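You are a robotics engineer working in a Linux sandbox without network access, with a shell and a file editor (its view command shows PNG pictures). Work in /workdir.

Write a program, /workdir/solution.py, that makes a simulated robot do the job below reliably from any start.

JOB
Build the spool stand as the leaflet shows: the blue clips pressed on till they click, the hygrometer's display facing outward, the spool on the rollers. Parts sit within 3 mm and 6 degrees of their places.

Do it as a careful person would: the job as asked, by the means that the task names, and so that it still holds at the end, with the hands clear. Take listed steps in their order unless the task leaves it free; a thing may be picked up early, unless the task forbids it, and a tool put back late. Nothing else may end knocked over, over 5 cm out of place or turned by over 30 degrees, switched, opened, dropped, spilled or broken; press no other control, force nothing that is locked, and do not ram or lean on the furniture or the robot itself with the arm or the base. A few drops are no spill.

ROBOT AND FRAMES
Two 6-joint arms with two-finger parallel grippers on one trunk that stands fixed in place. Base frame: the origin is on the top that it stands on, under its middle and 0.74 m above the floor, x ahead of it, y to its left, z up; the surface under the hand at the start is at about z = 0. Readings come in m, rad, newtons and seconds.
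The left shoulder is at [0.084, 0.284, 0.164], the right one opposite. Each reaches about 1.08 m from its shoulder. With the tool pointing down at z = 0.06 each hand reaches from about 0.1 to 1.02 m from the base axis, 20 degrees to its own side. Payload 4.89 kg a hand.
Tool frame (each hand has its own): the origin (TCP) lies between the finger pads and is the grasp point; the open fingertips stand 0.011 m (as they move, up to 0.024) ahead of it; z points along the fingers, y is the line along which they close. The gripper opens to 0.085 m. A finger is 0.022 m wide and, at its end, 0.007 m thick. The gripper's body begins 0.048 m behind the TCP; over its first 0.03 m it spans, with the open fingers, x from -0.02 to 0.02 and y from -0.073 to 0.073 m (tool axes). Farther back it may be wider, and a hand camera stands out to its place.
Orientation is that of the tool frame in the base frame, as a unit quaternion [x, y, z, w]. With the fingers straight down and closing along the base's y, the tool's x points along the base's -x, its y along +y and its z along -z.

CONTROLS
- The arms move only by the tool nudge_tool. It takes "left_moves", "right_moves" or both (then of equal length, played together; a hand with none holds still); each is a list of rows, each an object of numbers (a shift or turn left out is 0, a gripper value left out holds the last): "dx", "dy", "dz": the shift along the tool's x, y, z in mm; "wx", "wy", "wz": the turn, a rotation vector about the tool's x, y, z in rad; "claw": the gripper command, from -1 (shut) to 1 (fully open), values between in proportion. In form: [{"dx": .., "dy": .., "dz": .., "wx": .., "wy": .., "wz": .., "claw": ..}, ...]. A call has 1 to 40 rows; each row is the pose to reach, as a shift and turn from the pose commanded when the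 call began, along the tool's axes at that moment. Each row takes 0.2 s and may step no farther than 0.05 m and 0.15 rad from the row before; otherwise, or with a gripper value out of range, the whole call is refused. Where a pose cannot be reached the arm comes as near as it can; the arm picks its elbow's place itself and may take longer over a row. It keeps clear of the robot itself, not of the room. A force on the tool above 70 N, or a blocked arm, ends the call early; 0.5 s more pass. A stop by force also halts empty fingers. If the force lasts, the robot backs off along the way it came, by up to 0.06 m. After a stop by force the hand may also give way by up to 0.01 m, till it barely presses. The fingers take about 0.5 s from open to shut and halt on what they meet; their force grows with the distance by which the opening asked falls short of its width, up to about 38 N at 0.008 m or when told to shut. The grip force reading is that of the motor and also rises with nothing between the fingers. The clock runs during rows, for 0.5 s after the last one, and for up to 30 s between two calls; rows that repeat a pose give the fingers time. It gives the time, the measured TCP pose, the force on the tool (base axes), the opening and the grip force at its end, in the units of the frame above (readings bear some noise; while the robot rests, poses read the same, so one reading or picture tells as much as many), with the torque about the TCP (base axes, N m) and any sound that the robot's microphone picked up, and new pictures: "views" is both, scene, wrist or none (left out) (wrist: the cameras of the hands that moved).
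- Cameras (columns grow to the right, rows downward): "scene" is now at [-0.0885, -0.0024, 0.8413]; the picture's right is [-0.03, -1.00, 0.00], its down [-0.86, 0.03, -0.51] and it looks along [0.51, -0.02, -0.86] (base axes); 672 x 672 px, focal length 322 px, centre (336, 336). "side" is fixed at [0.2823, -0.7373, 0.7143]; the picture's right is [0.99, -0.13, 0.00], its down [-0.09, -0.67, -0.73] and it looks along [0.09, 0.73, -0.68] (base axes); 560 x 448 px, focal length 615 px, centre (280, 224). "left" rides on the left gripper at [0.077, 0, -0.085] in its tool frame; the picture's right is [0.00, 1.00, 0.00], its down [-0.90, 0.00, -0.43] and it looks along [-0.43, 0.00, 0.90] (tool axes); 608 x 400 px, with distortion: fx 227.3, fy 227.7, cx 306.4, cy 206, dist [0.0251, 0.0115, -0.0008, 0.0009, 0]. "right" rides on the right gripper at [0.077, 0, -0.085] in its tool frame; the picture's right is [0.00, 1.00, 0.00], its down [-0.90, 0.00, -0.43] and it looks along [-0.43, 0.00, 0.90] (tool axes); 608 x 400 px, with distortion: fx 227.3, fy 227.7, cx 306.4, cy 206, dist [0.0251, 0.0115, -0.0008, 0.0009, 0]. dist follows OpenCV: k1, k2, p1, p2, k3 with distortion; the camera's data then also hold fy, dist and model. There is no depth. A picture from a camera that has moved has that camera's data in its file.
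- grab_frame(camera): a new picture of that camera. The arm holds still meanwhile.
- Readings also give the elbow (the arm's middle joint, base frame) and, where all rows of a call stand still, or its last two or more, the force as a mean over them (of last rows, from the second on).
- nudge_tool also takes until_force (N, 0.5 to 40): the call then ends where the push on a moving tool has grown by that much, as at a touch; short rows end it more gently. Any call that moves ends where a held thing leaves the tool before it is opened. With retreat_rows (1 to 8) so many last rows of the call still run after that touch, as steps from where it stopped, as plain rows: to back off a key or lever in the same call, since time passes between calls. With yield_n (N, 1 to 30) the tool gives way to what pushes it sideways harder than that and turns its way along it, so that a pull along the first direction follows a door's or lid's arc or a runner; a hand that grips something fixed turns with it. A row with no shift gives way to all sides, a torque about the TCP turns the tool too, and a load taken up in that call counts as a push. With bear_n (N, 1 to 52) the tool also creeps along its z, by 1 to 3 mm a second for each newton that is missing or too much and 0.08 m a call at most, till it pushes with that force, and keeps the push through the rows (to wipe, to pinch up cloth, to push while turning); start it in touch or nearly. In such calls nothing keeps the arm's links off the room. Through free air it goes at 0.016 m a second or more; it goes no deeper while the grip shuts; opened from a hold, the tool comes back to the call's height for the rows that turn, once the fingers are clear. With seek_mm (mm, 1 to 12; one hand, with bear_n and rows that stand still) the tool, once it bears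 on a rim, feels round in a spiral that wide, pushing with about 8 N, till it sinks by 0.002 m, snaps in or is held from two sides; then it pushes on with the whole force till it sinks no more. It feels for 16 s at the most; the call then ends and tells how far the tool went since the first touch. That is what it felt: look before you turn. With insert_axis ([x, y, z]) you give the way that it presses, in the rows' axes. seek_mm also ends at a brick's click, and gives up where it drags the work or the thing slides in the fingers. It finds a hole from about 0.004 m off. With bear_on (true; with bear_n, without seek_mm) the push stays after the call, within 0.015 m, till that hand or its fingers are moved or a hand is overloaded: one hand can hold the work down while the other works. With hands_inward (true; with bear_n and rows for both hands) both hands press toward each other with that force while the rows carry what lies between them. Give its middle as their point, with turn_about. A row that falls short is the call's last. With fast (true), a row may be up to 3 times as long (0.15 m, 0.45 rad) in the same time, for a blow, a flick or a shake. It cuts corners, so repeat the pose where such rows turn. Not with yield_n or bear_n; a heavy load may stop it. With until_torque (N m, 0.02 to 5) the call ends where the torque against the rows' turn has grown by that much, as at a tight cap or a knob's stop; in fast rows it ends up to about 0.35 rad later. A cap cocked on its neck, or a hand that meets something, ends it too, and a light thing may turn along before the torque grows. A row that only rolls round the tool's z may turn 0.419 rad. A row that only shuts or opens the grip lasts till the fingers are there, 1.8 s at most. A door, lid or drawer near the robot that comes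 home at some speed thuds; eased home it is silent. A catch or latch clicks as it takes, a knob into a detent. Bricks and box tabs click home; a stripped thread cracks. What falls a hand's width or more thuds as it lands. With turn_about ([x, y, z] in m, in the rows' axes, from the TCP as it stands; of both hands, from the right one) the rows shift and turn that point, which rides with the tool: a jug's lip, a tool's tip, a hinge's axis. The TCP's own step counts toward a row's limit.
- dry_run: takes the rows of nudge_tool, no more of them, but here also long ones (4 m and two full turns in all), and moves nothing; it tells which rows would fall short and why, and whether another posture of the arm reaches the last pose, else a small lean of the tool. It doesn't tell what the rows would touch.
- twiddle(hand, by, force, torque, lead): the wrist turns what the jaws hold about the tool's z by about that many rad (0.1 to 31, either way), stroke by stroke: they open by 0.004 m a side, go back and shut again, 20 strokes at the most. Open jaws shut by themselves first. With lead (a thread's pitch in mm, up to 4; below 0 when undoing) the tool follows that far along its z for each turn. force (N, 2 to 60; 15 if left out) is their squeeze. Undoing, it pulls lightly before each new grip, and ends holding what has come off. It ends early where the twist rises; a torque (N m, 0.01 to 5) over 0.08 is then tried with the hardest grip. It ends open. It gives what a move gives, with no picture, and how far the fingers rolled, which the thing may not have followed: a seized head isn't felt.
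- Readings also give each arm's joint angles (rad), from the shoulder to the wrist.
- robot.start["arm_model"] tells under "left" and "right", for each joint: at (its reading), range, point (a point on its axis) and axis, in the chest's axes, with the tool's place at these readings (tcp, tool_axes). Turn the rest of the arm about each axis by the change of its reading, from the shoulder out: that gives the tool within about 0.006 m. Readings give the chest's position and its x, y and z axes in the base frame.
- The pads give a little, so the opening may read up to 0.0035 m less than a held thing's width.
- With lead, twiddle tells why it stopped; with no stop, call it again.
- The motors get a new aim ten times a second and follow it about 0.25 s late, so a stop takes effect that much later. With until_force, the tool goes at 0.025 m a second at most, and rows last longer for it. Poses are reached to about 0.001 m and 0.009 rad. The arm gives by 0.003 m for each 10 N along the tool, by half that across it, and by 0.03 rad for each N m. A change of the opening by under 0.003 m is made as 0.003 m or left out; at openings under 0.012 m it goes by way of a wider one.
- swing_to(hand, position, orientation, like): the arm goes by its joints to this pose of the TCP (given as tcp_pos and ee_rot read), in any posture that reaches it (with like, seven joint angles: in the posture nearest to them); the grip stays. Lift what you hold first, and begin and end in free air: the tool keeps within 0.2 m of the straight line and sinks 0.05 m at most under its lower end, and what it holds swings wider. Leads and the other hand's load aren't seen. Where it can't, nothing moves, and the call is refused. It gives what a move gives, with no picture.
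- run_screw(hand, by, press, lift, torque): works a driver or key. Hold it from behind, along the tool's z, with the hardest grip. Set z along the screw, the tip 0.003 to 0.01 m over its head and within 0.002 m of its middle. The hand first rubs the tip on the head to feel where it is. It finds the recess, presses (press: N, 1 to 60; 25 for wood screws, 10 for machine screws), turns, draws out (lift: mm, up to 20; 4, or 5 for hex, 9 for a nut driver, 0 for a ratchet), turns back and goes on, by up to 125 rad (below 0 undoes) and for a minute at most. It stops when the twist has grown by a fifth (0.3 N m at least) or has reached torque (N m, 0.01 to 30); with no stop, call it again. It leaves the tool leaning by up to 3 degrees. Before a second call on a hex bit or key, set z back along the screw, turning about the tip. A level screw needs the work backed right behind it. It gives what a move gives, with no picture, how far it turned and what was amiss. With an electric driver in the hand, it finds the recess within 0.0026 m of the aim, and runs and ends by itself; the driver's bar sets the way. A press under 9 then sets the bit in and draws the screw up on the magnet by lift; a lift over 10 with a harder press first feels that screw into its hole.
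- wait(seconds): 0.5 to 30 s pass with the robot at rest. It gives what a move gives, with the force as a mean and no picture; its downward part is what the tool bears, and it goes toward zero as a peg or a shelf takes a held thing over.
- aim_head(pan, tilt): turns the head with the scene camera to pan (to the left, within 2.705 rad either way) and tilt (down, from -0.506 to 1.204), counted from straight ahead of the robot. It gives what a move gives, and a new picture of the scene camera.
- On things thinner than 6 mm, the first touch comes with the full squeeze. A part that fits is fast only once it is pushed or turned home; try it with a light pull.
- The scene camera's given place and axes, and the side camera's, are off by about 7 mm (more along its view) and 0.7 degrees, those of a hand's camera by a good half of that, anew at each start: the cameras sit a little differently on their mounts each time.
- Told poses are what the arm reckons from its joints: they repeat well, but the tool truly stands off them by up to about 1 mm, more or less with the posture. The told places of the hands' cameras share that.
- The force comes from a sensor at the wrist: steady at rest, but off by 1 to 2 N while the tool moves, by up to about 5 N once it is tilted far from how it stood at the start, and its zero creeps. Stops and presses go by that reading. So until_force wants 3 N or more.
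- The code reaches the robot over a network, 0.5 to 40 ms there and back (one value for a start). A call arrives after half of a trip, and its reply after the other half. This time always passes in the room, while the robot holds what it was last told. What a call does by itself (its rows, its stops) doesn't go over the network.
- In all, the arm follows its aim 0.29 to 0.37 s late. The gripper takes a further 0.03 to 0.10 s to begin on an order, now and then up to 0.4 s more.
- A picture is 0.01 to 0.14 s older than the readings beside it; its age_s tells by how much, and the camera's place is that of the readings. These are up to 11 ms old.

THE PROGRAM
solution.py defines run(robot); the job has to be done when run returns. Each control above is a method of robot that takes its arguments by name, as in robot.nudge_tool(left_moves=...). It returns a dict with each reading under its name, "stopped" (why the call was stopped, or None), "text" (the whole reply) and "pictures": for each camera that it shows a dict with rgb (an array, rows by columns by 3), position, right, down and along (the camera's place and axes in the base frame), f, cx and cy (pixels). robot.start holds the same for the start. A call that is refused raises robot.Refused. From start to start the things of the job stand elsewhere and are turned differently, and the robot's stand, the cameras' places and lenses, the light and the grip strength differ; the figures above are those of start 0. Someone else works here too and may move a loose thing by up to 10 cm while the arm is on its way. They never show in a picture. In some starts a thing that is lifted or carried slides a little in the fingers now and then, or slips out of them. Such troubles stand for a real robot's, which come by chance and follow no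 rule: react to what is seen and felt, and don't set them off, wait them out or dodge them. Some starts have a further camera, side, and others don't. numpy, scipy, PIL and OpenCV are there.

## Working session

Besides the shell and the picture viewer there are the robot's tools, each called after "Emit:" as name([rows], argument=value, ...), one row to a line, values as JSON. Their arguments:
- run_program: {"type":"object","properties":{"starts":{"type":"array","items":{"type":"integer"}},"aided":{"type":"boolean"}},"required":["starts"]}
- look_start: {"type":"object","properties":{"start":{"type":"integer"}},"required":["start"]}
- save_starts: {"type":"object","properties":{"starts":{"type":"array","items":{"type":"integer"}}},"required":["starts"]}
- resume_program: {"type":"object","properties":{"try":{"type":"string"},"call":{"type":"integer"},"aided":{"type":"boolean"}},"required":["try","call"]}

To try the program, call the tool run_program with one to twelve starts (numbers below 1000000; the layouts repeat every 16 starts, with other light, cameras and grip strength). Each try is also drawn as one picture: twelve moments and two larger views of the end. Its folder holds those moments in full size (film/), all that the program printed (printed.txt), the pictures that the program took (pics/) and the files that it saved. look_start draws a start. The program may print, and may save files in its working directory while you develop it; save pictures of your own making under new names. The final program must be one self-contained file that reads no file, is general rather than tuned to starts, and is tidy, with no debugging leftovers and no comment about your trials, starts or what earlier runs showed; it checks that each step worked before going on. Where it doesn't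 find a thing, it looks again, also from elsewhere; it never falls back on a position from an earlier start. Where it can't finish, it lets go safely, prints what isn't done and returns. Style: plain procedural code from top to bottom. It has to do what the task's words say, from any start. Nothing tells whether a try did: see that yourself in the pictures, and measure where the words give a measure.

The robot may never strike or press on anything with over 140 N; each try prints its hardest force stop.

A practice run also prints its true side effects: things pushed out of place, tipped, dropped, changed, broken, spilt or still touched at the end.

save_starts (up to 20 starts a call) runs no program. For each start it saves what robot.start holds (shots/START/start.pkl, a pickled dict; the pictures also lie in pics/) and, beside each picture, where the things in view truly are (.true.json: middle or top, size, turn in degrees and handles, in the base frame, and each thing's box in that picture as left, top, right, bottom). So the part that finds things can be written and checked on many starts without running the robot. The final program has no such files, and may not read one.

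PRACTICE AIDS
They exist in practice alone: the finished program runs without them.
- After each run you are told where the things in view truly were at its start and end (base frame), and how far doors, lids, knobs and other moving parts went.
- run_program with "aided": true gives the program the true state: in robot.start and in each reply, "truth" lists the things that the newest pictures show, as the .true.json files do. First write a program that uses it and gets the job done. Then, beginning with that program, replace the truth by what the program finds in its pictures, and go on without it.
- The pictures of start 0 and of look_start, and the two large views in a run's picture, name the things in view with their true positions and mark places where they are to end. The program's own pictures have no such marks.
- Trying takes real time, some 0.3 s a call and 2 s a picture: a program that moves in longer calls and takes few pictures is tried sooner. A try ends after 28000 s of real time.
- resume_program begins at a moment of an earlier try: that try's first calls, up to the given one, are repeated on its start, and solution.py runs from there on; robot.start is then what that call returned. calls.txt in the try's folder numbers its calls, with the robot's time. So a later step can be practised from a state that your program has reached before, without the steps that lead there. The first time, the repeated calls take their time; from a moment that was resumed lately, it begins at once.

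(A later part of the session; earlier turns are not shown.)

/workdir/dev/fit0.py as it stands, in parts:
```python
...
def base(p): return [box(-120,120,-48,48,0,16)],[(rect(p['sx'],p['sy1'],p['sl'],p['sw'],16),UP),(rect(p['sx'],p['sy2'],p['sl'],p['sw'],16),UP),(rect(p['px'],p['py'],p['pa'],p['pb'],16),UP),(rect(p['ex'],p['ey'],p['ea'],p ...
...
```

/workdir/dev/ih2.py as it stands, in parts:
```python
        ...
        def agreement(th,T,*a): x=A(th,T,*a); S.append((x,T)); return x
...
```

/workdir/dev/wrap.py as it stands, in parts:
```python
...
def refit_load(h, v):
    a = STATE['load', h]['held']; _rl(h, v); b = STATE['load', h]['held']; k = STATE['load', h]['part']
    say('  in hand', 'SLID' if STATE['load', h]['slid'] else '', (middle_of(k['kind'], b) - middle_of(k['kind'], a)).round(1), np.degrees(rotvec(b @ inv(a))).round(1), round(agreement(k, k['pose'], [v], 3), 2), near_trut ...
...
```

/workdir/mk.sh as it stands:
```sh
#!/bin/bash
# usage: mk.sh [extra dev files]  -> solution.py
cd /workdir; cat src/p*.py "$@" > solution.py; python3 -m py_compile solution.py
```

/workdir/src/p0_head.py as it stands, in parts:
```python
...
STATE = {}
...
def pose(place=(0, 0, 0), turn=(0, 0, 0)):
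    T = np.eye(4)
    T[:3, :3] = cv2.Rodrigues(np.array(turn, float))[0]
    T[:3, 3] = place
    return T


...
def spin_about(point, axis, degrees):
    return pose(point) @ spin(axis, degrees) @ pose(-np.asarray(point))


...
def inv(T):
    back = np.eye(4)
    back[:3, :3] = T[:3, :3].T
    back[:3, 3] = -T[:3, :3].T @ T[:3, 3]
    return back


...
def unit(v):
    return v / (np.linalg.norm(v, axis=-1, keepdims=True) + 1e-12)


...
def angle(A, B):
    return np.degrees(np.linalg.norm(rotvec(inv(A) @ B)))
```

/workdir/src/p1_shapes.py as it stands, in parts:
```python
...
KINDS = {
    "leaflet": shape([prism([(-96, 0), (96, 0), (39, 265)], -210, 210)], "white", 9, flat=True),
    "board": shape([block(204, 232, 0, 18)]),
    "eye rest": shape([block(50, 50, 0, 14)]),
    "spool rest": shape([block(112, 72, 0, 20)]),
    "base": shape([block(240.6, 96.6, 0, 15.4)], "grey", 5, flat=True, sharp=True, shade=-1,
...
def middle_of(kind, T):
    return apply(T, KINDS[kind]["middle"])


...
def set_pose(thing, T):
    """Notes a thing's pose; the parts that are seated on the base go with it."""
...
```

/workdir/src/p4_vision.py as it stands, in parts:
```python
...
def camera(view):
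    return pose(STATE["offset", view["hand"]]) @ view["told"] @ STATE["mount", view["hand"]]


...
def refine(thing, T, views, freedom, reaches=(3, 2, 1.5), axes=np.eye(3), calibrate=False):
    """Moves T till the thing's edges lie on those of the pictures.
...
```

```bash
cd /workdir; cat src/p7_job.py; cat dev/wrap.py dev/rp.py dev/ih2.py dev/vw.py
```

```text
# ---------------------------------------------------------------- handling parts

def lower(hand, T, force, step=0.7):
    """Lets the hand sink towards T and a little past it, till it feels the force. Gives the height above T at the touch, or None."""
    top = STATE["aim", hand][2, 3] - T[2, 3]
    heights = np.linspace(top, -4, int(np.clip((top + 4) / step, 2, 38)))
    touched = send(hand, [raised(T, height) for height in [*heights[1:], -4, -4]], until_force=force)["stopped"]
    return STATE["tool", hand][2, 3] - T[2, 3] if touched else None


def rise(hand, height):
    require(slide(hand, raised(STATE["aim", hand], height)), f"the {hand} hand cannot rise")


def refit(thing, views, freedom):
    """Corrects a thing's pose a little, provided that the last of the pictures bears it out."""
    T = refine(thing, thing["pose"], views, freedom, (3, 2, 1.5, 1.5))
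    require(agreement(thing, T, views[-1:]) > GOOD_FIT, f"the {thing['kind']} is not where it was")
    set_pose(thing, T)


def pick(part, plan, views):
    """Takes the part as planned and lifts it."""
    hand, grasp, name = plan["hand"], plan["grasp"], part["kind"]
    part["tried"].append((hand, id(grasp)))
    take_turn(hand, plan["park"])
    require(travel(hand, raised(part["pose"] @ grasp["tool"], HOVER), grasp["opening"]), f"there is no way to the {name}")
    views = [view for view in views if view["hand"] == hand] + [look(hand)]
    freedom = (2, 2, 0.05 if floor_of(name, part["pose"]) < 0.5 else 0.7, 0.01, 0.01, 2)
    refit(part, views, freedom)
    T = part["pose"] @ grasp["tool"]
    follow(hand, straight(STATE["aim", hand], raised(T, HOVER - 8)) + straight(raised(T, HOVER - 8), T, 4), until_force=5)
    require(distance(STATE["tool", hand], T) < 2.5, f"the fingers met something on the way to the {name}")
    refit(part, views[-1:] + [look(hand)], freedom)
    set_gap(hand, 0)
    if abs(STATE["gap", hand] + 0.5 - grasp["width"]) > 3:
        set_gap(hand, grasp["opening"])
        raise Trouble(f"the fingers did not close squarely on the {name}")
    held = inv(STATE["tool", hand]) @ part["pose"]
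    held = aligned(held, grasp["axis"], Y * np.sign(held[1, :3] @ grasp["axis"]), grasp["point"])
    STATE["clicked"] = False
    STATE["load", hand] = {"part": part, "held": pose(-Y * apply(held, grasp["point"])) @ held, "width": grasp["width"],
                           "park": plan["park"], "troubles": 0, "slid": False}
    rise(hand, HOVER)


def refit_load(hand, view):
    """Finds how the part lies in the fingers now, and notes if it has slid."""
    load, tool = STATE["load", hand], STATE["tool", hand]
    part, axes, name = load["part"], tool[:3, :3], load["part"]["kind"]
    kept = best = refine(part, part["pose"], [view], (0.4, 0.4, 0.4, 0.2, 0.5, 0.2), axes=axes)
    score, sight = max(agreement(part, kept, [view], 3) + 0.12, 0.65), unit(middle_of(name, kept) - camera(view)[:3, 3])
    for dx, dz, degrees in itertools.product((0, -5, 5), (0, 6, 12), (0, -12, 12)):
        T = tool @ pose((dx, 0, dz)) @ spin_about(Z * 15, Y, degrees) @ load["held"]
        T = refine(part, T, [view], (5, 0.3, 5, 0.2, 10, 0.2), (8, 5, 3, 2, 1.5), axes)
        T = T if name != "spool" else pose(T[:3, 3] - kept[:3, 3]) @ kept
        fit, shift = agreement(part, T, [view], 3), middle_of(name, T) - middle_of(name, kept)
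        # One picture says little about the distance along the line of sight.
        plain = np.linalg.norm(shift - 0.72 * (shift @ sight) * sight) > 1.6 or angle(T, kept) * KINDS[name]["radius"] > 240
        if fit > score and plain:
            best, score = T, fit
    load["held"], load["slid"], part["pose"] = inv(tool) @ best, load["slid"] or best is not kept, best


def release(hand):
    load, STATE["load", hand] = STATE["load", hand], None
    set_gap(hand, load["width"] + 8)
    rise(hand, HOVER - 15)


def handiest(hand, targets):
    """Of these poses for the held part, the index of the one that suits the hand best, or None."""
    load, costs = STATE["load", hand], []
    for target in targets:
        tool = target @ inv(load["held"])
        q = joints_for(hand, tool) if lean(tool) < MOST_LEAN + 10 else None
        costs.append(np.inf if q is None else lean(tool) / 5 + abs(q - STATE["joints", hand]).max() + tightness(
            hand, STATE["joints", OTHER[hand]], load["part"], raised(target, 2.5), load["held"], load["width"], load["width"] + 8))
    return np.argmin(costs) if min(costs, default=np.inf) < np.inf else None


def peck(hand, target, entry):
    """Lowers the held part lightly onto the target from just above the rim. Gives the height at which it touches."""
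    T, now = target @ inv(STATE["load", hand]["held"]), STATE["aim", hand]
    clear = raised(now, max(0, T[2, 3] + entry + 2.5 - now[2, 3]))
    follow(hand, straight(now, clear, 8) + straight(clear, raised(T, entry + 2.5), 4), until_force=6)
    height = lower(hand, T, 3.5)
    if height is not None and 2.5 < height < entry - 3:
        height = lower(hand, T, 10)
    require(height is not None, "the part met nothing in its place")
    return height


def insert(hand, seats, entry):
    """Lowers the held part into its seat. Where it meets the rim instead, it tries a little to the side."""
    load, base = STATE["load", hand], things("base")[0]
    name = load["part"]["kind"]
    take_turn(hand, load["park"])
    choice = handiest(hand, [base["pose"] @ seat for seat in seats])
    require(choice is not None, f"the {name} cannot be seated as it is held")
    for attempt in range(32):
        if attempt % 8 == 0:
            above = raised(base["pose"] @ seats[choice] @ inv(load["held"]), entry + 25)
            require(travel(hand, above), f"there is no way to the {name}'s place")
            view = look(hand)
            refit_load(hand, view)
            require(name != "clip" or not load["slid"], "the clip has slid in the fingers")
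            refit(base, [view], (1, 1, 0.01, 0.01, 0.01, 0.5))
            home = base["pose"] @ seats[choice]
            require(handiest(hand, [home]) is not None, f"the {name} cannot be seated as it is held")
            if load["slid"] and name != "spool":
                require(abs(peck(hand, home @ pose(4 * Y), entry) - entry) < 3, f"the {name} is not held as it seems")
        aside = apply(spin(Z, 137.5 * attempt), 0.3 * np.sqrt(attempt) * X) * ([1.2, 0, 0] if name == "clip" else 1)
        if peck(hand, home @ pose(aside) @ spin(Z, 0.06 * np.sqrt(attempt) * np.sin(attempt)), entry) < 4.2:
            return release(hand)
    raise Trouble(f"the {name} does not go into its place")


def set_down(hand, rest):
    """Stands the held part on the table in this pose."""
    load = STATE["load", hand]
    require(travel(hand, raised(rest @ inv(load["held"]), 30)), f"there is no way to put the {load['part']['kind']} down")
    refit_load(hand, look(hand))
    T = rest @ inv(load["held"])
    follow(hand, straight(STATE["aim", hand], raised(T, 8), 4), until_force=5)
    height = lower(hand, T, 3.5)
    require(height is None or height < 6, f"something is in the way of the {load['part']['kind']}")
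    release(hand)


def press(clip, home):
    """Pushes a clip down with the shut fingertips, harder and harder, till it clicks."""
    place = apply(home, (0, 0, 12 + tip_depth(0)))
    choices = [(hand, pose(place) @ spin(Z, yaw) @ DOWN) for hand in HANDS for yaw in range(0, 360, 30)]
    choices = [(abs(joints_for(hand, T) - STATE["joints", hand]).max() + 0.01 * distance(STATE["tool", hand], T), hand, T) for hand, T in choices
               if np.all(room(hand, T, finger_spheres(0), joints_for(OTHER[hand], parked(OTHER[hand])), others(clip)) > [3, 3, 6])]
    require(choices, "no hand can press the clip")
    _, hand, T = min(choices, key=lambda choice: choice[0])
    take_turn(hand)
    require(travel(hand, raised(T, 25), 0), "there is no way to press the clip")
    slide(hand, raised(T, 9))
    height = lower(hand, T, 4)
    require(height is not None and height < 4, "the clip does not sit in its notch")
    rest_force = STATE["force", hand][2]
    for depth in np.arange(3, 36, 2.5):
        if not STATE["clicked"] and STATE["force", hand][2] - rest_force < 52:
            send(hand, [raised(T, height - depth)] * 2, pressing=True)
    slide(hand, raised(T, 40))
    require(STATE["clicked"], "the clip did not click")


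# ---------------------------------------------------------------- the job

def seated(part, home, views):
    """Whether the pictures show the part at home, the right way round."""
    name = part["kind"]
    home = raised(home, 1 if name == "clip" else 0)
    T = refine(part, home, views, (1, 1, 3, 2, 2, 2))
    return (agreement(part, T, views) > GOOD_FIT and unlike(name, T, home) < 2.8
            and (name != "hygrometer" or right_way_round(part, T, views) is T))


def fetch(name, seat):
    """Picks up a part for this seat and gives it. One that cannot be seated from where it lies is first put elsewhere."""
    base = things("base")[0]
    for _ in range(4):
        for thing in THINGS:
            if thing["pose"] is None and thing["seat"] is None:
                inspect(thing)
        part = min((part for part in things(name) if part["seat"] is None), key=lambda part: distance(part["pose"], base["pose"] @ seat))
        views = inspect(part)
        check_around(middle_of(name, part["pose"]), views)
        homes = [base["pose"] @ twin for twin in twins(name, seat)]
        if unlike(name, part["pose"], homes[0]) < 6 and seated(part, homes[0], views):
            return part
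        plan = plan_move(part, part["pose"], homes)
        if plan:
            pick(part, plan, views)
            return part
        plan, rest = plan_detour(part, homes)
        require(plan, f"the {name} cannot be grasped where it lies")
        pick(part, plan, views)
        set_down(plan["hand"], rest)
    raise Trouble(f"the {name} cannot be turned the right way up")


def do_step(name, seat, entry):
    base = things("base")[0]
    part = loads()[0] if loads() else fetch(name, seat)
    for hand in HANDS:
        if STATE["load", hand]:
            insert(hand, twins(name, seat), entry)
            fast = name == "clip" and STATE["clicked"]
            require(fast or seated(part, base["pose"] @ seat, [look(hand)]), f"the {name} is not seen in its place")
    if name == "clip" and not STATE["clicked"]:
        press(part, base["pose"] @ seat)
    part["seat"] = seat
    set_pose(base, base["pose"])


def open_steps():
    return [step for step in STEPS if not any(part["seat"] is step[1] for part in THINGS)]


def put_away(hand):
    """Stands the held part on a bare spot of the table."""
    part = STATE["load", hand]["part"]
    take_turn(hand)
    rests = [resting(part["kind"], up, yaw, spot) for spot in free_spots(part) for up in KINDS[part["kind"]]["ups"] for yaw in range(0, 360, 45)]
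    choice = handiest(hand, rests)
    require(choice is not None, f"there is no place to put the {part['kind']} down")
    set_down(hand, rests[choice])


def recover():
    """After a trouble: lifts the hands clear, makes sure of the base, and puts down a part that gave trouble twice."""
    for hand in HANDS:
        if room_now(hand, STATE["aim", hand], STATE["gap", hand])[:2].min() < 15:
            rise(hand, 45)
    for hand in HANDS:
        if STATE["load", hand]:
            STATE["load", hand]["troubles"] += 1
            inspect(things("base")[0])
            if STATE["load", hand]["troubles"] > 1 or STATE["load", hand]["slid"]:
                put_away(hand)


def run(robot):
    STATE["robot"] = robot
    read_arms(robot.start)
    survey()
    troubles, upset = 0, False
    while open_steps() and troubles < 8:
        try:
            if upset:
                recover()
            upset = False
            do_step(*open_steps()[0])
        except Trouble as problem:
            print("Trying again:", problem)
            troubles, upset = troubles + 1, True
    for hand in HANDS:
        take_turn(hand)
    print("Left:", [step[0] for step in open_steps()])


# ======== dev wrapper
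import pickle, time, sys, warnings
warnings.simplefilter('ignore')
np.set_printoptions(precision=2, suppress=True, linewidth=200)
class Spy:
    def __init__(s, robot):
        s.r = robot; s.start = robot.start; s.Refused = robot.Refused; s.log = [('start', {}, s.slim(robot.start))]
    def slim(s, r):
        r = dict(r); r['pictures'] = {k: {a: (cv2.imencode('.png', b)[1] if a == 'rgb' else b) for a, b in p.items()} for k, p in r.get('pictures', {}).items()}; return r
    def __getattr__(s, name):
        def call(**kw):
            r = getattr(s.r, name)(**kw); s.log.append((name, kw, s.slim(r)))
            if r.get('heard') or (r.get('stopped') and 'until_force' not in kw) or (r.get('stopped') and 'left' in r['stopped'][20:]): say('  REPLY', r.get('heard'), r.get('stopped'))
            return r
        return call
_run = run
def run(robot):
    spy = Spy(robot)
    try: _run(spy)
    finally: pickle.dump(spy.log, open('log.pkl', 'wb'))
LOG = []
def fmt(T): return str(np.r_[T[:3, 3], Rotation.from_matrix(T[:3, :3]).as_euler('ZYX', degrees=True)].round(1))
def say(*a):
    with open('dev.txt', 'a') as f: print(len(STATE['robot'].log) - 1, *a, file=f)
def spy_on(name, after):
    f = globals()[name]
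    def g(*a, **k):
        r = f(*a, **k); after(r, *a, **k); return r
    globals()[name] = g
def near_truth(th):
    N = {'clip':'clip','frame':'frame','roller':'roller','pod':'pod','hygrometer':'hygrom','eye':'filament eye','spool':'sample spool','base':'base','leaflet':'leaflet'}
    for name, kw, r in STATE['robot'].log[::-1]:
        if name == 'grab_frame':
            c = [t for t in r.get('truth', []) if N[th['kind']] in t['name']]
            if not c or th['pose'] is None: return ''
            m = middle_of(th['kind'], th['pose']); t = min(c, key=lambda t: np.linalg.norm(1000 * np.array(t['centre']) - m))
            return f"err {(m - 1000 * np.array(t['centre'])).round(1)} y{t['yaw']} t{t['tilt']}"
LAST = {}
spy_on('agreement', lambda r, *a: LAST.update(a=round(r, 2)))
spy_on('best_pose', lambda r, th, v, g: r[1] > 0.3 and say('   best', th['kind'], len(v), fmt(r[0]), round(r[1], 2)))
spy_on('calibrate', lambda r, h, b: say('calib', h, bool(r), STATE['mount', h][:3, 3], np.degrees(rotvec(STATE['mount', h])), STATE['offset', h], fmt(b['pose'])))
spy_on('inspect', lambda r, th: say('inspect', th['kind'], fmt(th['pose']), near_truth(th)))
spy_on('refit', lambda r, th, v, f: say('  refit', th['kind'], fmt(th['pose']), LAST['a'], near_truth(th)))
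spy_on('lower', lambda r, h, T, f: say('  lower', f, None if r is None else round(r, 1), (STATE['tool', h][:2, 3] - T[:2, 3]).round(1)))
spy_on('seated', lambda r, p, home, v: say('  seated', p['kind'], r, LAST['a'], near_truth({**p, 'pose': home})))
spy_on('plan_move', lambda r, p, s, t: (len(t) < 3 and s is p['pose'] and sys._getframe(2).f_code.co_name == 'fetch') and say('plan', p['kind'], r and (r['hand'], r['park'], round(r['cost']), r['grasp']['width'], round(lean(s @ r['grasp']['tool'])))))
spy_on('pick', lambda r, p, plan, v: say('  picked gap', round(STATE['gap', plan['hand']], 1)))
spy_on('press', lambda r, *a: say('  pressed'))
_rl = refit_load
def refit_load(h, v):
    a = STATE['load', h]['held']; _rl(h, v); b = STATE['load', h]['held']; k = STATE['load', h]['part']
    say('  in hand', 'SLID' if STATE['load', h]['slid'] else '', (middle_of(k['kind'], b) - middle_of(k['kind'], a)).round(1), np.degrees(rotvec(b @ inv(a))).round(1), round(agreement(k, k['pose'], [v], 3), 2), near_truth(k))
_T = Trouble
class Trouble(Exception):
    def __init__(s, m):
        super().__init__(m); say('TROUBLE', m, LAST.get('a'))
_look = look
def look(h):
    import copy
    v = _look(h); STATE['robot'].log[-1][2]['dev'] = copy.deepcopy(dict(things=THINGS, state={k: x for k, x in STATE.items() if k[0] in ('mount', 'offset', 'load', 'calibrated', 'wood', 'tool', 'gap', 'joints')}, caller=sys._getframe(1).f_code.co_name))
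    return v
spy_on('plan_detour', lambda r, p, t: say('detour', r[0] and (r[0]['hand'], r[0]['park'], round(r[0]['cost']), r[0]['grasp']['width'], fmt(r[1]))))
import pickle,glob,sys,time,os,json
os.chdir("/workdir"); sys.path.insert(0,"/workdir")
for f in sorted(glob.glob('src/p*.py')): exec(compile(open(f).read(),f,'exec'))
np.set_printoptions(precision=2,suppress=True,linewidth=200)
def load_log(n):
    d=n if os.path.isdir(str(n)) else glob.glob(f'runs/{int(n):03d}_*')[0]
    return pickle.load(open(d+'/log.pkl','rb'))
def fat(r):
    r=dict(r); r['pictures']={k:{a:(cv2.imdecode(b,1) if a=='rgb' else b) for a,b in p.items()} for k,p in r.get('pictures',{}).items()}; return r
def reset(): STATE.clear(); THINGS.clear()
def all_views(L,upto=999):
    read_arms(L[0][2]); V=[]
    for i,(name,kw,r) in enumerate(L[1:],1):
        if 'left_tcp_pos' in r: note(r)
        if name=='grab_frame' and kw['camera'] in HANDS and len(V)<upto:
            V.append(view_of(kw['camera'],fat(r)['pictures'][kw['camera']])); V[-1]['call']=i; V[-1]['truth']=r.get('truth')
    return V
def draw(view,items=None,scale=1,mask=True,crop=None):
    im=view['rgb'].copy()
    if mask: im[~view['free']]=im[~view['free']]*0.5+[100,0,100]
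    o=np.zeros(2); size=(int(608*scale),int(400*scale))
    if crop is not None: size=(crop[1],crop[1]); o=pixels(view,crop[0])-crop[1]/2/scale
    im=cv2.warpAffine(im,np.array([[scale,0,-o[0]*scale],[0,scale,-o[1]*scale]]),size,flags=cv2.INTER_CUBIC).clip(0,255).astype(np.uint8)
    for th,T in (items if items is not None else [(t,t['pose']) for t in others()]):
        if KINDS[th['kind']]['colour'] is None: P=apply(T,KINDS[th['kind']]['edges'][::3,0])
        else: P=find_edges(view,th,T,2)[0]
        for u in pixels(view,P): cv2.circle(im,tuple(((u-o)*scale).round().clip(-9,9999).astype(int)),0 if scale<2 else 1,(0,255,0) if th['kind']!='pod' else (255,0,0),-1)
    return im[::-1,::-1]
def sheet(ims,cols,out='pics/a.png'):
    ims=list(ims)
    while len(ims)%cols: ims.append(ims[0]*0)
    cv2.imwrite(out,np.vstack([np.hstack(ims[j:j+cols]) for j in range(0,len(ims),cols)])[...,::-1])
def show(T): return str(np.r_[T[:3,3],Rotation.from_matrix(T[:3,:3]).as_euler('ZYX',degrees=True)].round(2))
def restore(L,i):
    """state as it was at picture call i; gives the view"""
    d=L[i][2]['dev']; import copy; d=copy.deepcopy(d)
    if ('foot','left') not in STATE: read_arms(L[0][2] if 'arm_model' in L[0][2] else pickle.load(open('shots/0/start.pkl','rb')))
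    STATE.update(d['state']); THINGS[:]=d['things']; h=L[i][1]['camera']
    v=view_of(h,fat(L[i][2])['pictures'][h]); v['call']=i; v['truth']=L[i][2].get('truth'); v['caller']=d['caller']; return v
def pics(L): return [i for i,e in enumerate(L) if e[0]=='grab_frame' and 'dev' in e[2]]
def zoom(v,th,T,scale=5,size=300): return np.ascontiguousarray(draw(v,[(th,T)],scale,False,(middle_of(th['kind'],T),size)))
exec(open('/workdir/dev/rp.py').read())
import warnings; warnings.simplefilter('ignore')
for r in sys.argv[1:]:
  L=load_log(r); P=pics(L); reset()
  for k,i in enumerate(P):
    if L[i][2]['dev']['caller'] in('insert','set_down') and L[P[k-1]][2]['dev']['caller']=='pick':
        v=restore(L,i); h=v['hand']; load=STATE['load',h]; load['slid']=False; part=load['part']; T0=part['pose']; ax=STATE['tool',h][:3,:3]; S=[]
        A=agreement
        def agreement(th,T,*a): x=A(th,T,*a); S.append((x,T)); return x
        refit_load(h,v); agreement=A; x,U=max(S[1:],key=lambda e:e[0])
        print(i,part['kind'][:4],f"{S[0][0]:.2f}/{x:.2f}",(ax.T@(middle_of(part['kind'],U)-middle_of(part['kind'],T0)))[[0,2]].round().astype(int),round(np.degrees(ax.T@rotvec(U@inv(T0)))[1]),'SLID' if load['slid'] else '',end='; ')
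  print()
exec(open('/workdir/dev/rp.py').read())
import warnings; warnings.simplefilter('ignore')
# usage: vw.py run:call[,call] ...  shows the load (or the thing nearest the tool)
ims=[]; cm=[]
for a in sys.argv[1:]:
  r,cs=a.split(':'); L=load_log('runs/'+r)
  for i in map(int,cs.split(',')):
    reset(); restore(L,pics(L)[0]); v=restore(L,i); h=v['hand']
    th=STATE['load',h]['part'] if STATE['load',h] else min([t for t in others() if KINDS[t['kind']]['grips']],key=lambda t:np.linalg.norm(middle_of(t['kind'],t['pose'])-apply(STATE['tool',h],(0,0,25))))
    sc=min(4,75/KINDS[th['kind']]['radius']); c=(middle_of(th['kind'],th['pose']),320)
    ims.append(np.ascontiguousarray(draw(v,[(th,th['pose'])],sc,True,c)))
    cm.append(np.ascontiguousarray(draw(dict(v,rgb=np.dstack([255*colour_map(v,KINDS[th['kind']]['colour'])]*3)),[],sc,True,c)))
    print(i,th['kind'],round(agreement(th,th['pose'],[v]),2),end='; ')
sheet(ims+cm,len(ims))
```

```bash
cd /workdir; ls runs; grep -v "   best" runs/018_start3/dev.txt | cut -c1-130 | head -150
```

```text
002_start1
003_start0
004_start0
004_start1
005_start0
006_start0
007_start0
008_start0
009_start0
010_start0
011_start0
012_start0
013_start0
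014_start0
015_start0
015_start1
015_start2
016_start0
017_start0
018_start0
018_start3
59 calib right True [ 1.1  -3.4   0.16] [-0.03  0.51 -0.34] [-0.04 -0.   -0.46] [341.6   9.   -0.  -85.   -0.    0. ]
84 calib left True [-1.65  1.06 -1.95] [ 0.2   0.42 -0.17] [ 0.91  0.35 -0.46] [341.5   9.   -0.  -85.4  -0.    0. ]
90 inspect frame [417.3 255.    6.5  89.9  -0.   -0. ] err [ 0.3 -0.   0.5] y-90.0 t0
90 plan frame ('left', 0, 1, 8, 0)
93   refit frame [417.3 254.9   6.5  89.9  -0.   -0. ] 0.89 err [ 0.3 -0.1  0.5] y-90.0 t0
95   refit frame [417.3 254.2   6.7  89.9  -0.   -0. ] 0.91 err [ 0.3 -0.8  0.7] y-90.0 t0
97   picked gap 7.9
100   in hand  [-0.  -0.1  0. ] [-0.  0. -0.] 0.88 err [ 0.3 -0.4  1.2] y-85.0 t0
100   refit base [341.6   8.5  -0.  -85.4  -0.    0. ] 0.94 err [ 0.6 -0.5 -0. ] y-85.0 t0
102   lower 3.5 1.1 [ 0.2 -0.3]
105   seated frame True 0.91 err [ 0.5 -0.7  0. ] y-85.0 t0
111 inspect frame [463.4 254.7   7.  -90.1   0.    0. ] err [ 0.4 -0.3  1. ] y-90.0 t0
111 plan frame ('left', 0, 1, 8, 0)
114   refit frame [463.4 254.7   7.  -90.1   0.    0. ] 0.89 err [ 0.4 -0.3  1. ] y-90.0 t0
116   refit frame [463.3 254.1   6.9 -90.    0.    0. ] 0.88 err [ 0.3 -0.9  0.9] y-90.0 t0
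118   picked gap 7.9
121   in hand  [ 0.  -0.2  0.1] [-0.   0.1 -0.1] 0.89 err [ 0.4 -0.8  0.5] y-85.0 t0
121   refit base [342.    8.8   0.  -85.5  -0.    0. ] 0.9 err [ 1.  -0.2  0. ] y-85.0 t0
123   lower 3.5 0.8 [-0.6 -0.1]
126   seated frame True 0.92 err [ 1.1  0.1 -0. ] y-85.0 t0
132 inspect roller [347.3 214.1  27.   90.    0.    0. ] err [0.3 0.1 1. ] y-90.0 t90
132 plan roller ('left', 0, 5, 20.5, 0)
135   refit roller [347.2 214.1  26.9  90.    0.    0. ] 0.8 err [0.2 0.1 0.9] y-90.0 t90
137   refit roller [347.5 214.2  26.5  89.9   0.    0. ] 0.88 err [0.5 0.2 0.5] y-90.0 t90
139   picked gap 19.6
142   in hand  [-0.1 -0.1  0. ] [ 0.   0.1 -0. ] 0.81 err [0.5 0.7 1.6] y-85.0 t90
142   refit base [342.    9.2   0.  -85.4  -0.    0. ] 0.83 err [1.  0.2 0. ] y-85.0 t0
144   lower 3.5 0.9 [0.1 0.1]
147   seated roller True 0.82 err [0.2 0.3 0. ] y-85.0 t90
153 inspect roller [347.1 293.5  26.7 -90.2  -0.    0. ] err [ 0.1 -0.5  0.7] y-90.0 t90
153 plan roller ('left', 0, 5, 20.5, 0)
157   refit roller [347.1 293.8  26.5 -90.2  -0.    0. ] 0.75 err [ 0.1 -0.2  0.5] y-90.0 t90
159   refit roller [347.6 294.1  26.1 -89.9  -0.   -0. ] 0.87 err [0.6 0.1 0.1] y-90.0 t90
161   picked gap 20.0
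164   in hand  [-0.3 -0.1 -0.2] [ 0.   0.1 -0. ] 0.81 err [0.3 0.1 0.6] y-85.0 t90
164   refit base [341.8   9.2   0.  -85.4  -0.    0. ] 0.87 err [0.8 0.2 0. ] y-85.0 t0
166   lower 3.5 0.2 [ 0.1 -0.1]
169   seated roller True 0.79 err [0.6 1.  0. ] y-85.0 t90
175 inspect clip [471.1  52.3   6.    6.8  -0.   90. ] err [ 0.4 -0.2  0. ] y7.0 t90
175 plan clip ('left', 0, 64, 22, 38)
178   refit clip [471.2  52.    6.    5.9  -0.   90. ] 0.86 err [ 0.5 -0.6  0. ] y7.0 t90
180   refit clip [471.4  51.3   6.    5.4  -0.   90. ] 0.81 err [ 0.6 -1.2  0. ] y7.0 t90
182   picked gap 22.0
186   in hand  [ 0.5 -0.1  0.3] [ 0.  0. -0.] 0.8 err [ 0.8 -0.1  2. ] y95.0 t0
186   refit base [341.3   8.5   0.  -85.5  -0.    0. ] 0.73 err [ 0.3 -0.5  0. ] y-85.0 t0
188   lower 3.5 7.6 [-0.4 -0.1]
190   lower 3.5 7.4 [0.1 0.4]
192   lower 3.5 7.6 [ 0.1 -0. ]
194   lower 3.5 7.9 [-0.1 -0.3]
196   lower 3.5 8.0 [-0.4 -0. ]
198   lower 3.5 3.2 [-0.2  0. ]
199   lower 10 3.2 [-0.6 -0.3]
202   in hand  [ 0.1 -0.1  0.1] [ 0.   0.1 -0. ] 0.87 err [ 1.4 -0.1  1.9] y95.0 t0
202   refit base [341.7   8.3   0.  -85.6  -0.    0. ] 0.6 err [ 0.7 -0.7  0. ] y-85.0 t0
204   lower 3.5 7.6 [-0.1  0.2]
206   lower 3.5 7.8 [-0.   0.2]
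208   lower 3.5 3.2 [-0.3 -0.2]
209   lower 10 3.0 [-0.2 -0.3]
212   seated clip False 0.87 err [ 0.7 -0.9 -1.4] y95.0 t0
212 TROUBLE the clip is not seen in its place 0.87
218 inspect clip [377.6 -28.2  62.4 -85.1  -0.    0. ] err [-0.4 -0.2  1. ] y95.0 t0
218   seated clip False 0.86 err [ 0.7 -0.9 -1.4] y95.0 t0
218 plan clip ('left', 0, 8, 22, 0)
223   refit clip [377.7 -28.3  62.2 -85.2  -0.    0. ] 0.73 err [-0.3 -0.3  0.8] y95.0 t0
225   refit clip [377.7 -28.8  62.5 -85.4  -0.    0. ] 0.76 err [-0.3 -0.8  1.1] y95.0 t0
227   picked gap 22.0
230   in hand  [0.  0.  0.1] [-0.  0.  0.] 0.83 err [-0.6  0.2  0.6] y94.0 t0
230   refit base [341.8   8.4   0.  -85.5  -0.    0. ] 0.8 err [ 0.8 -0.6  0. ] y-85.0 t0
232   lower 3.5 7.1 [ 0.2 -0.1]
234   lower 3.5 6.4 [0.3 0.1]
236   lower 3.5 6.9 [ 0.3 -0.3]
238   lower 3.5 7.3 [ 0.6 -0.1]
240   lower 3.5 2.4 [ 0.5 -0.4]
241   lower 10 2.4 [ 0.5 -0.5]
244   seated clip True 0.88 err [-0.2  0.2 -1.4] y94.0 t0
248   lower 4 0.9 [0.3 0.3]
252   REPLY snap None
253   pressed
284 inspect clip [181.5  67.6   6.  -75.8  -0.   90. ] err [ 0. -0.  0.] y-76.0 t90
284 plan clip ('left', 0, 69, 22, 30)
288   refit clip [181.4  67.5   6.  -75.7  -0.   90. ] 0.8 err [-0.1 -0.2  0. ] y-76.0 t90
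290   refit clip [181.   66.8   6.  -76.    0.   90. ] 0.77 err [-0.5 -0.8  0. ] y-76.0 t90
292   picked gap 22.0
296   in hand  [ 0.6 -0.1  0.4] [ 0.  -0.1 -0. ] 0.65 err [0.4 0.2 2. ] y95.0 t1
296   refit base [341.2   9.5   0.  -84.9  -0.    0. ] 0.66 err [0.2 0.5 0. ] y-85.0 t0
298   lower 3.5 7.0 [ 0. -0.]
300   lower 3.5 6.9 [-0.6 -0.5]
302   lower 3.5 7.3 [-0.4 -0. ]
304   lower 3.5 7.4 [-0.2 -0.4]
306   lower 3.5 3.5 [0.1 0.3]
307   lower 10 3.4 [-0.2  0.3]
309   lower 3.5 7.9 [-0.2 -0.6]
312   in hand  [ 0.3 -0.   0.2] [ 0. -0. -0.] 0.88 err [1.  0.6 2.1] y95.0 t1
312   refit base [341.8   9.6   0.  -84.8  -0.    0. ] 0.66 err [0.8 0.6 0. ] y-85.0 t0
314   lower 3.5 6.9 [0.  0.4]
316   lower 3.5 3.2 [-0.1  0.1]
317   lower 10 3.0 [-0.3  0.2]
319   lower 3.5 7.6 [ 0.3 -0.2]
321   lower 3.5 2.9 [-0.2  0.4]
322   lower 10 2.8 [-0.4  0.3]
325   seated clip True 0.67 err [ 1.   1.5 -1.4] y95.0 t0
329   lower 4 1.0 [ 0.3 -0.1]
333   REPLY snap None
334   pressed
340 inspect clip [181.7 133.2   6.  -32.8  -0.   90. ] err [0.3 0.  0. ] y-33.0 t90
340 plan clip ('left', 0, 65, 22, 38)
344   refit clip [181.8 133.    6.  -33.3  -0.   90. ] 0.75 err [ 0.3 -0.2  0. ] y-33.0 t90
346   refit clip [181.4 132.1   6.  -33.3  -0.   90. ] 0.85 err [ 0.  -1.1  0. ] y-33.0 t90
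348   picked gap 22.0
352   in hand  [ 0.4 -0.1  0.2] [ 0.  0. -0.] 0.69 err [0.2 0.8 1.6] y95.0 t0
352   refit base [341.8   8.7   0.  -85.   -0.    0. ] 0.7 err [ 0.8 -0.3  0. ] y-85.0 t0
354   lower 3.5 7.4 [-0.2  0.3]
356   lower 3.5 8.1 [-0.1 -0.1]
358   lower 3.5 7.4 [-0.   0.3]
360   lower 3.5 3.4 [0.1 0.1]
361   lower 10 3.3 [-0.1 -0.2]
363   lower 3.5 8.4 [0.5 0.1]
365   lower 3.5 3.3 [0.1 0.1]
366   lower 10 3.0 [-0.2 -0.2]
369   seated clip True 0.57 err [ 0.5 -0.1 -1.4] y95.0 t0
373   lower 4 1.0 [ 0.5 -0.1]
376   REPLY snap None
377   pressed
383 inspect clip [563.8 255.2   6.  -73.5   0.   90. ] err [ 0.3 -0.5  0. ] y-74.0 t90
383 plan clip ('left', 0, 65, 22, 38)
386   refit clip [563.  254.9   6.  -74.   -0.   90. ] 0.87 err [-0.5 -0.8  0. ] y-74.0 t90
388   refit clip [562.4 254.8   6.  -74.   -0.   90. ] 0.87 err [-1.1 -0.9  0. ] y-74.0 t90
390   picked gap 22.0
393 TROUBLE the clip cannot be made out in the fingers 0.03
400 inspect base [342.1   9.   -0.  -85.5   0.    0. ] err [ 1.1 -0.  -0. ] y-85.0 t0
403 TROUBLE the clip cannot be made out in the fingers 0.14
410 inspect base [342.    8.7  -0.  -85.5   0.    0. ] err [ 1.  -0.3 -0. ] y-85.0 t0
413   in hand  [0.4 0.1 0.2] [ 0.  0. -0.] 0.67 err [-0.5  0.3 -0.3] y-89.0 t90
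415   lower 3.5 0.5 [-0.  -0.1]
428 inspect clip [ 224.3 -220.3    6.   -88.8   -0.    90. ] err [ 0.7 -0.4  0. ] y-89.0 t90
428 plan clip ('left', 0, 67, 22, 38)
437   refit clip [ 225.4 -220.1    6.   -88.7   -0.    90. ] 0.84 err [ 1.8 -0.1  0. ] y-89.0 t90
439 TROUBLE the clip is not where it was 0.42
451 inspect clip [ 224.3 -220.5    6.   -88.6   -0.    90. ] err [ 0.7 -0.5  0. ] y-89.0 t90
451 plan clip ('left', 0, 68, 22, 45)
459   refit clip [ 223.1 -221.2    6.   -88.7   -0.    90. ] 0.87 err [-0.5 -1.2  0. ] y-89.0 t90
461   refit clip [ 222.7 -221.     6.   -89.1   -0.    90. ] 0.88 err [-0.9 -1.   0. ] y-89.0 t90
463   picked gap 22.0
466 TROUBLE the clip cannot be made out in the fingers 0.0
473 inspect base [341.6   8.8  -0.  -85.5  -0.    0. ] err [ 0.6 -0.2 -0. ] y-85.0 t0
476   in hand SLID [-0.9 -0.   4.8] [ 0.  12.4 -0. ] 0.78 err [ 6.2  1.1 -0.9] y95.0 t1
476 TROUBLE the clip has slid in the fingers 0.78
483 inspect base [341.5   8.8  -0.  -85.4  -0.    0. ] err [ 0.5 -0.2 -0. ] y-85.0 t0
486   in hand SLID [-0.4  0.  -0.3] [-0.  0.  0.] 0.77 err [ 0.8 -0.2 -4.6] y0.0 t78
488   lower 3.5 None [-0.2 -0.4]
```

View /workdir/start0/pics/000_scene.png

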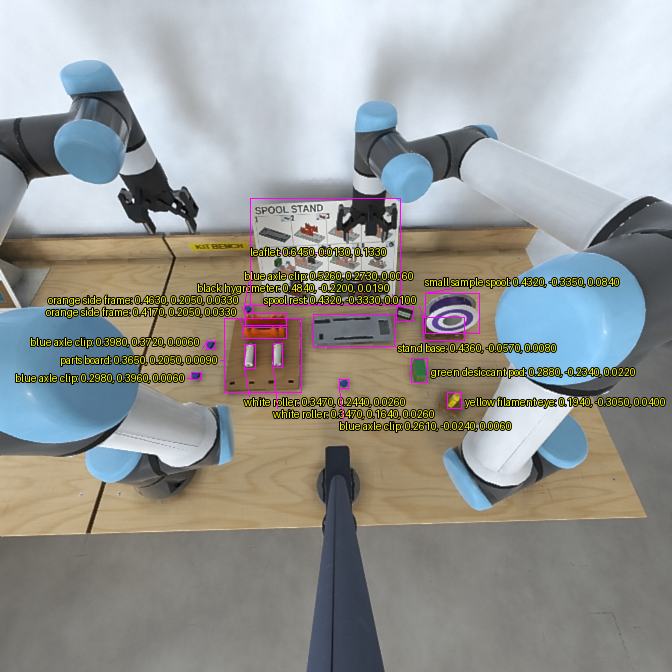

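```bash
cd /workdir; python3 dev/vw.py 018_start3:393,466,508,625; grep -v "   best" runs/018_start3/dev.txt | cut -c1-130 | tail -n +151 | grep -v "refit\|inspect base"
```

```text
393 clip 0.21; 466 clip 0.4; 508 clip 0.63; 625 eye 0.7; 496 inspect clip [220.    1.5   6.    1.6  -0.   90. ] err [ 0.1 -0.1  0. ] y0.0 t90
496 plan clip ('left', 0, 67, 22, 45)
504   picked gap 22.0
508   in hand SLID [-3.5  0.   7.6] [0.  4.1 0. ] 0.81 err [ 9.1  0.8 -1.1] y95.0 t1
508 TROUBLE the clip has slid in the fingers 0.81
517   in hand SLID [ 2.6  0.1 -2.3] [-0.   2.4  0. ] 0.82 err [-0.5 -0.3 -4.3] y135.0 t86
519   lower 3.5 None [-0.4  0.2]
531 inspect clip [ 219.9 -220.     6.   135.3   -0.    90. ] err [ 0.8 -0.1  0. ] y135.0 t90
531 plan clip ('right', 0, 64, 22, 38)
538   picked gap 22.0
541   in hand  [ 0.1 -0.   0.1] [-0. -0.  0.] 0.77 err [-0.6  0.1  0.3] y94.0 t1
543   lower 3.5 6.0 [ 0.1 -0.1]
545   lower 3.5 5.8 [0.2 0.7]
547   lower 3.5 5.7 [0.  0.4]
549   lower 3.5 1.7 [0.2 0.4]
552   seated clip True 0.84 err [-0.2 -0.5 -1.4] y96.0 t0
556   lower 4 0.5 [-0.2 -0.3]
561   REPLY snap None
562   pressed
568 inspect pod [ 229.1 -101.2   -0.   -58.2   -0.    -0. ] err [ 0.1 -0.2 -0. ] y121.0 t0
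568 plan pod ('right', 0, 1, 28, 0)
576   picked gap 28.1
579   in hand  [ 0.  -0.3  0.1] [ 0.   0.2 -0.1] 0.89 err [ 1.4 -0.3  0. ] y95.0 t1
581   lower 3.5 8.8 [-0.2  0.3]
583   lower 3.5 0.1 [0.2 0.1]
586   seated pod True 0.88 err [ 0.4 -1.  -0. ] y95.0 t0
592 inspect hygrometer [ 273.8 -333.9    0.   147.6   -0.     0. ] err [-0.2  0.1  0. ] y146.0 t0
592 plan hygrometer ('right', 0, 4, 14, 10)
600   picked gap 14.0
604   in hand  [ 0.1 -0.2  0. ] [-0. -0. -0.] 0.62 err [-0.1  0.9 -0.2] y-85.0 t0
606   lower 3.5 -0.2 [-0.1 -0.4]
609   seated hygrometer True 0.69 err [ 0.4  1.4 -0. ] y-85.0 t0
615 inspect eye [ 334.  -248.1    6.7  162.5    0.     0. ] err [ 1.  -0.1  0.7] y-108.0 t0
615 plan eye ('right', 0, 0, 20, 0)
622   picked gap 20.0
625   in hand SLID [ 0.6 -0.1  8.1] [ 0.  -5.9 -0. ] 0.8 err [ 0.4 -0.6 -7.7] y-86.0 t0
627   lower 3.5 2.2 [-0.3  0.5]
628   lower 10 1.4 [-0.2  0.7]
631   seated eye True 0.89 err [ 1.   0.5 -0. ] y-85.0 t0
638 inspect spool [ 450.7 -285.3   84.6 -123.8   -0.    -0. ] err [ 0.7 -0.3  0.6] y-124.0 t90
638 plan spool ('right', 0, 1, 44, 0)
645   picked gap 43.9
648   in hand  [-0.2  0.1 -0.1] [ 0. -0.  0.] 0.82 err [-0.1 -0.2  1. ] y-85.0 t90
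650   lower 3.5 -0.0 [ 0.4 -0.2]
653   seated spool True 0.88 err [0.6 0.9 1.6] y-85.0 t90
```

View /workdir/pics/a.png

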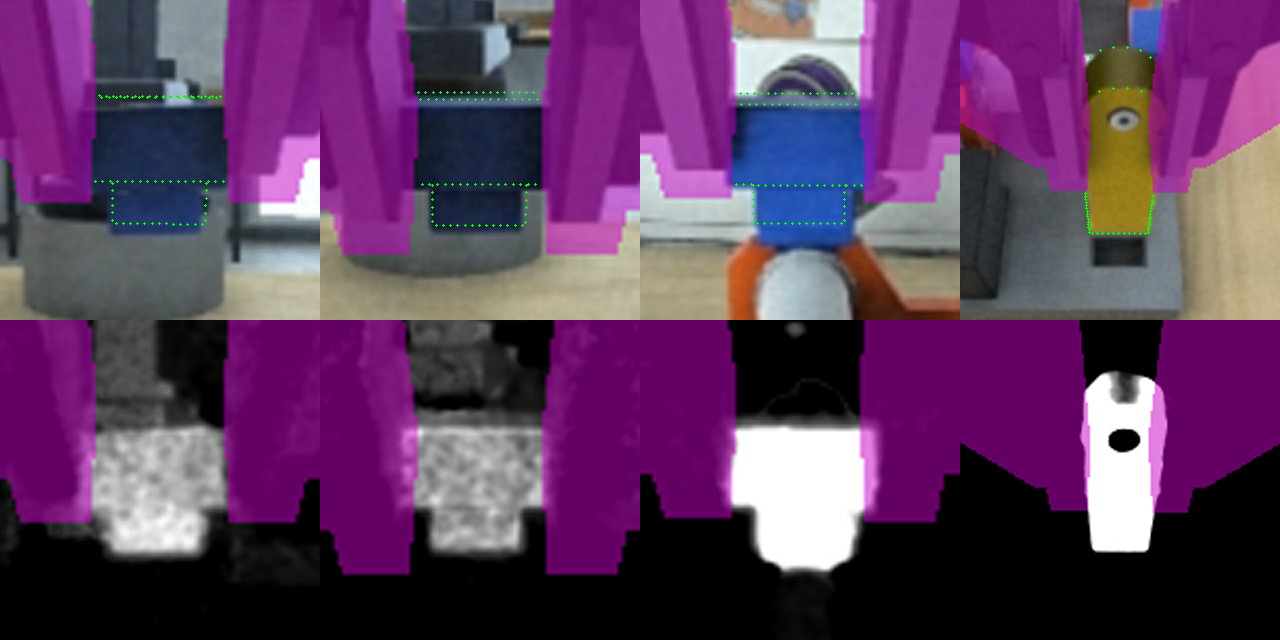

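```bash
cd /workdir; python3 - <<'E'
import re
p='src/p7_job.py'; s=open(p).read()
s=s.replace("(0.4, 0.4, 0.4, 0.2, 0.5, 0.2), axes=axes)","(0.6, 0.4, 0.6, 0.2, 0.5, 0.2), (3, 3, 2, 1.5), axes)")
s=s.replace("* sight) > 1.6 or","* sight) > 2.4 or")
s=s.replace('''    part["seat"] = seat
    set_pose(base, base["pose"])
''','''    part["seat"], STATE["clicked"] = seat, False
    set_pose(base, base["pose"])
''')
open(p,'w').write(s)
E
python3 dev/ih2.py runs/018_start3 runs/018_start0 runs/016_start0 2>&1 | tail -5; ./mk.sh dev/wrap.py
```

```text
100 fram 0.92/0.94 [0 4] 1 ; 121 fram 0.92/0.95 [-1  5] 1 ; 142 roll 0.91/0.86 [-2  7] 3 ; 164 roll 0.93/0.83 [-3  6] 3 ; 186 clip 0.93/0.97 [2 0] 8 ; 230 clip 0.73/0.74 [ 6 -6] 7 ; 296 clip 0.90/0.92 [ 2 -1] 1 ; 352 clip 0.88/0.96 [1 1] 8 ; 393 clip 0.68/0.84 [2 1] 8 ; 466 clip 0.69/0.82 [0 3] 6 ; 508 clip 0.75/0.92 [-4  9] 2 SLID; 541 clip 0.77/0.78 [ 1 -1] 1 ; 579 pod 0.97/0.97 [0 0] 1 ; 604 hygr 0.80/0.79 [ 2 -2] -5 ; 625 eye 0.68/0.90 [-1  2] 2 SLID; 648 spoo 0.88/0.88 [0 0] 0 ; 
152 fram 0.93/0.93 [0 0] 0 ; 199 fram 0.90/0.91 [-1  4] 0 ; 222 roll 0.66/0.62 [-6  6] -5 ; 279 roll 0.82/0.87 [1 0] -1 ; 300 roll 0.88/0.82 [-1  0] 0 ; 322 clip 0.87/0.95 [1 0] 8 ; 
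102 fram 0.90/0.91 [0 0] 0 ; 123 fram 0.73/0.86 [ 0 11] 0 SLID; 144 roll 0.92/0.78 [-3  5] -8 ; 165 roll 0.94/0.93 [-1  0] 0 ; 
```

```bash
cd /workdir; python3 - <<'E'
p='src/p7_job.py'; s=open(p).read()
a=s.index('def refit_load'); b=s.index('def release')
s=s[:a]+'''def refit_load(hand, view):
    """Finds how the part lies in the fingers now, and notes if it has slid."""
    load, tool = STATE["load", hand], STATE["tool", hand]
    part, axes, name = load["part"], tool[:3, :3], load["part"]["kind"]
    kept = refine(part, part["pose"], [view], (0.6, 0.4, 0.6, 0.2, 0.5, 0.2), (3, 3, 2, 1.5), axes)
    sight = unit(middle_of(name, kept) - camera(view)[:3, 3])
    fits = [(max(agreement(part, kept, [view], 3) + 0.1, 0.65), kept)]
    for dx, dz, degrees in itertools.product((0, -5, 5), (0, 6, 12), (0, -12, 12)):
        T = tool @ pose((dx, 0, dz)) @ spin_about(Z * 15, Y, degrees) @ load["held"]
        T = refine(part, T, [view], (5, 0.3, 5, 0.2, 10, 0.2), (8, 5, 3, 2, 1.5), axes)
        T = T if name != "spool" else pose(T[:3, 3] - kept[:3, 3]) @ kept
        fit, shift = agreement(part, T, [view], 3), middle_of(name, T) - middle_of(name, kept)
        # One picture says little about the distance along the line of sight.
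        plain = np.linalg.norm(shift - 0.72 * (shift @ sight) * sight) > 2.4 or angle(T, kept) * KINDS[name]["radius"] > 240
        fits.append((fit, T) if plain else (fit + 0.05, kept))
    best = max(fits, key=lambda entry: entry[0])[1]
    load["held"], load["slid"], part["pose"] = inv(tool) @ best, load["slid"] or best is not kept, best


'''+s[b:]
open(p,'w').write(s)
E
python3 dev/ih2.py runs/018_start3 runs/016_start0 2>&1 | tail -5; ./mk.sh dev/wrap.py
```

```text
100 fram 0.92/0.94 [0 4] 1 ; 121 fram 0.92/0.95 [-1  5] 1 ; 142 roll 0.91/0.86 [-2  7] 3 ; 164 roll 0.93/0.83 [-3  6] 3 ; 186 clip 0.93/0.97 [2 0] 8 ; 230 clip 0.73/0.74 [ 6 -6] 7 ; 296 clip 0.90/0.92 [ 2 -1] 1 ; 352 clip 0.88/0.96 [1 1] 8 ; 393 clip 0.68/0.84 [2 1] 8 ; 466 clip 0.69/0.82 [0 3] 6 ; 508 clip 0.75/0.92 [-4  9] 2 SLID; 541 clip 0.77/0.78 [ 1 -1] 1 ; 579 pod 0.97/0.97 [0 0] 1 ; 604 hygr 0.80/0.79 [ 2 -2] -5 ; 625 eye 0.68/0.90 [-1  2] 2 ; 648 spoo 0.88/0.88 [0 0] 0 ; 
102 fram 0.90/0.91 [0 0] 0 ; 123 fram 0.73/0.86 [ 0 11] 0 SLID; 144 roll 0.92/0.78 [-3  5] -8 ; 165 roll 0.94/0.93 [-1  0] 0 ; 
```

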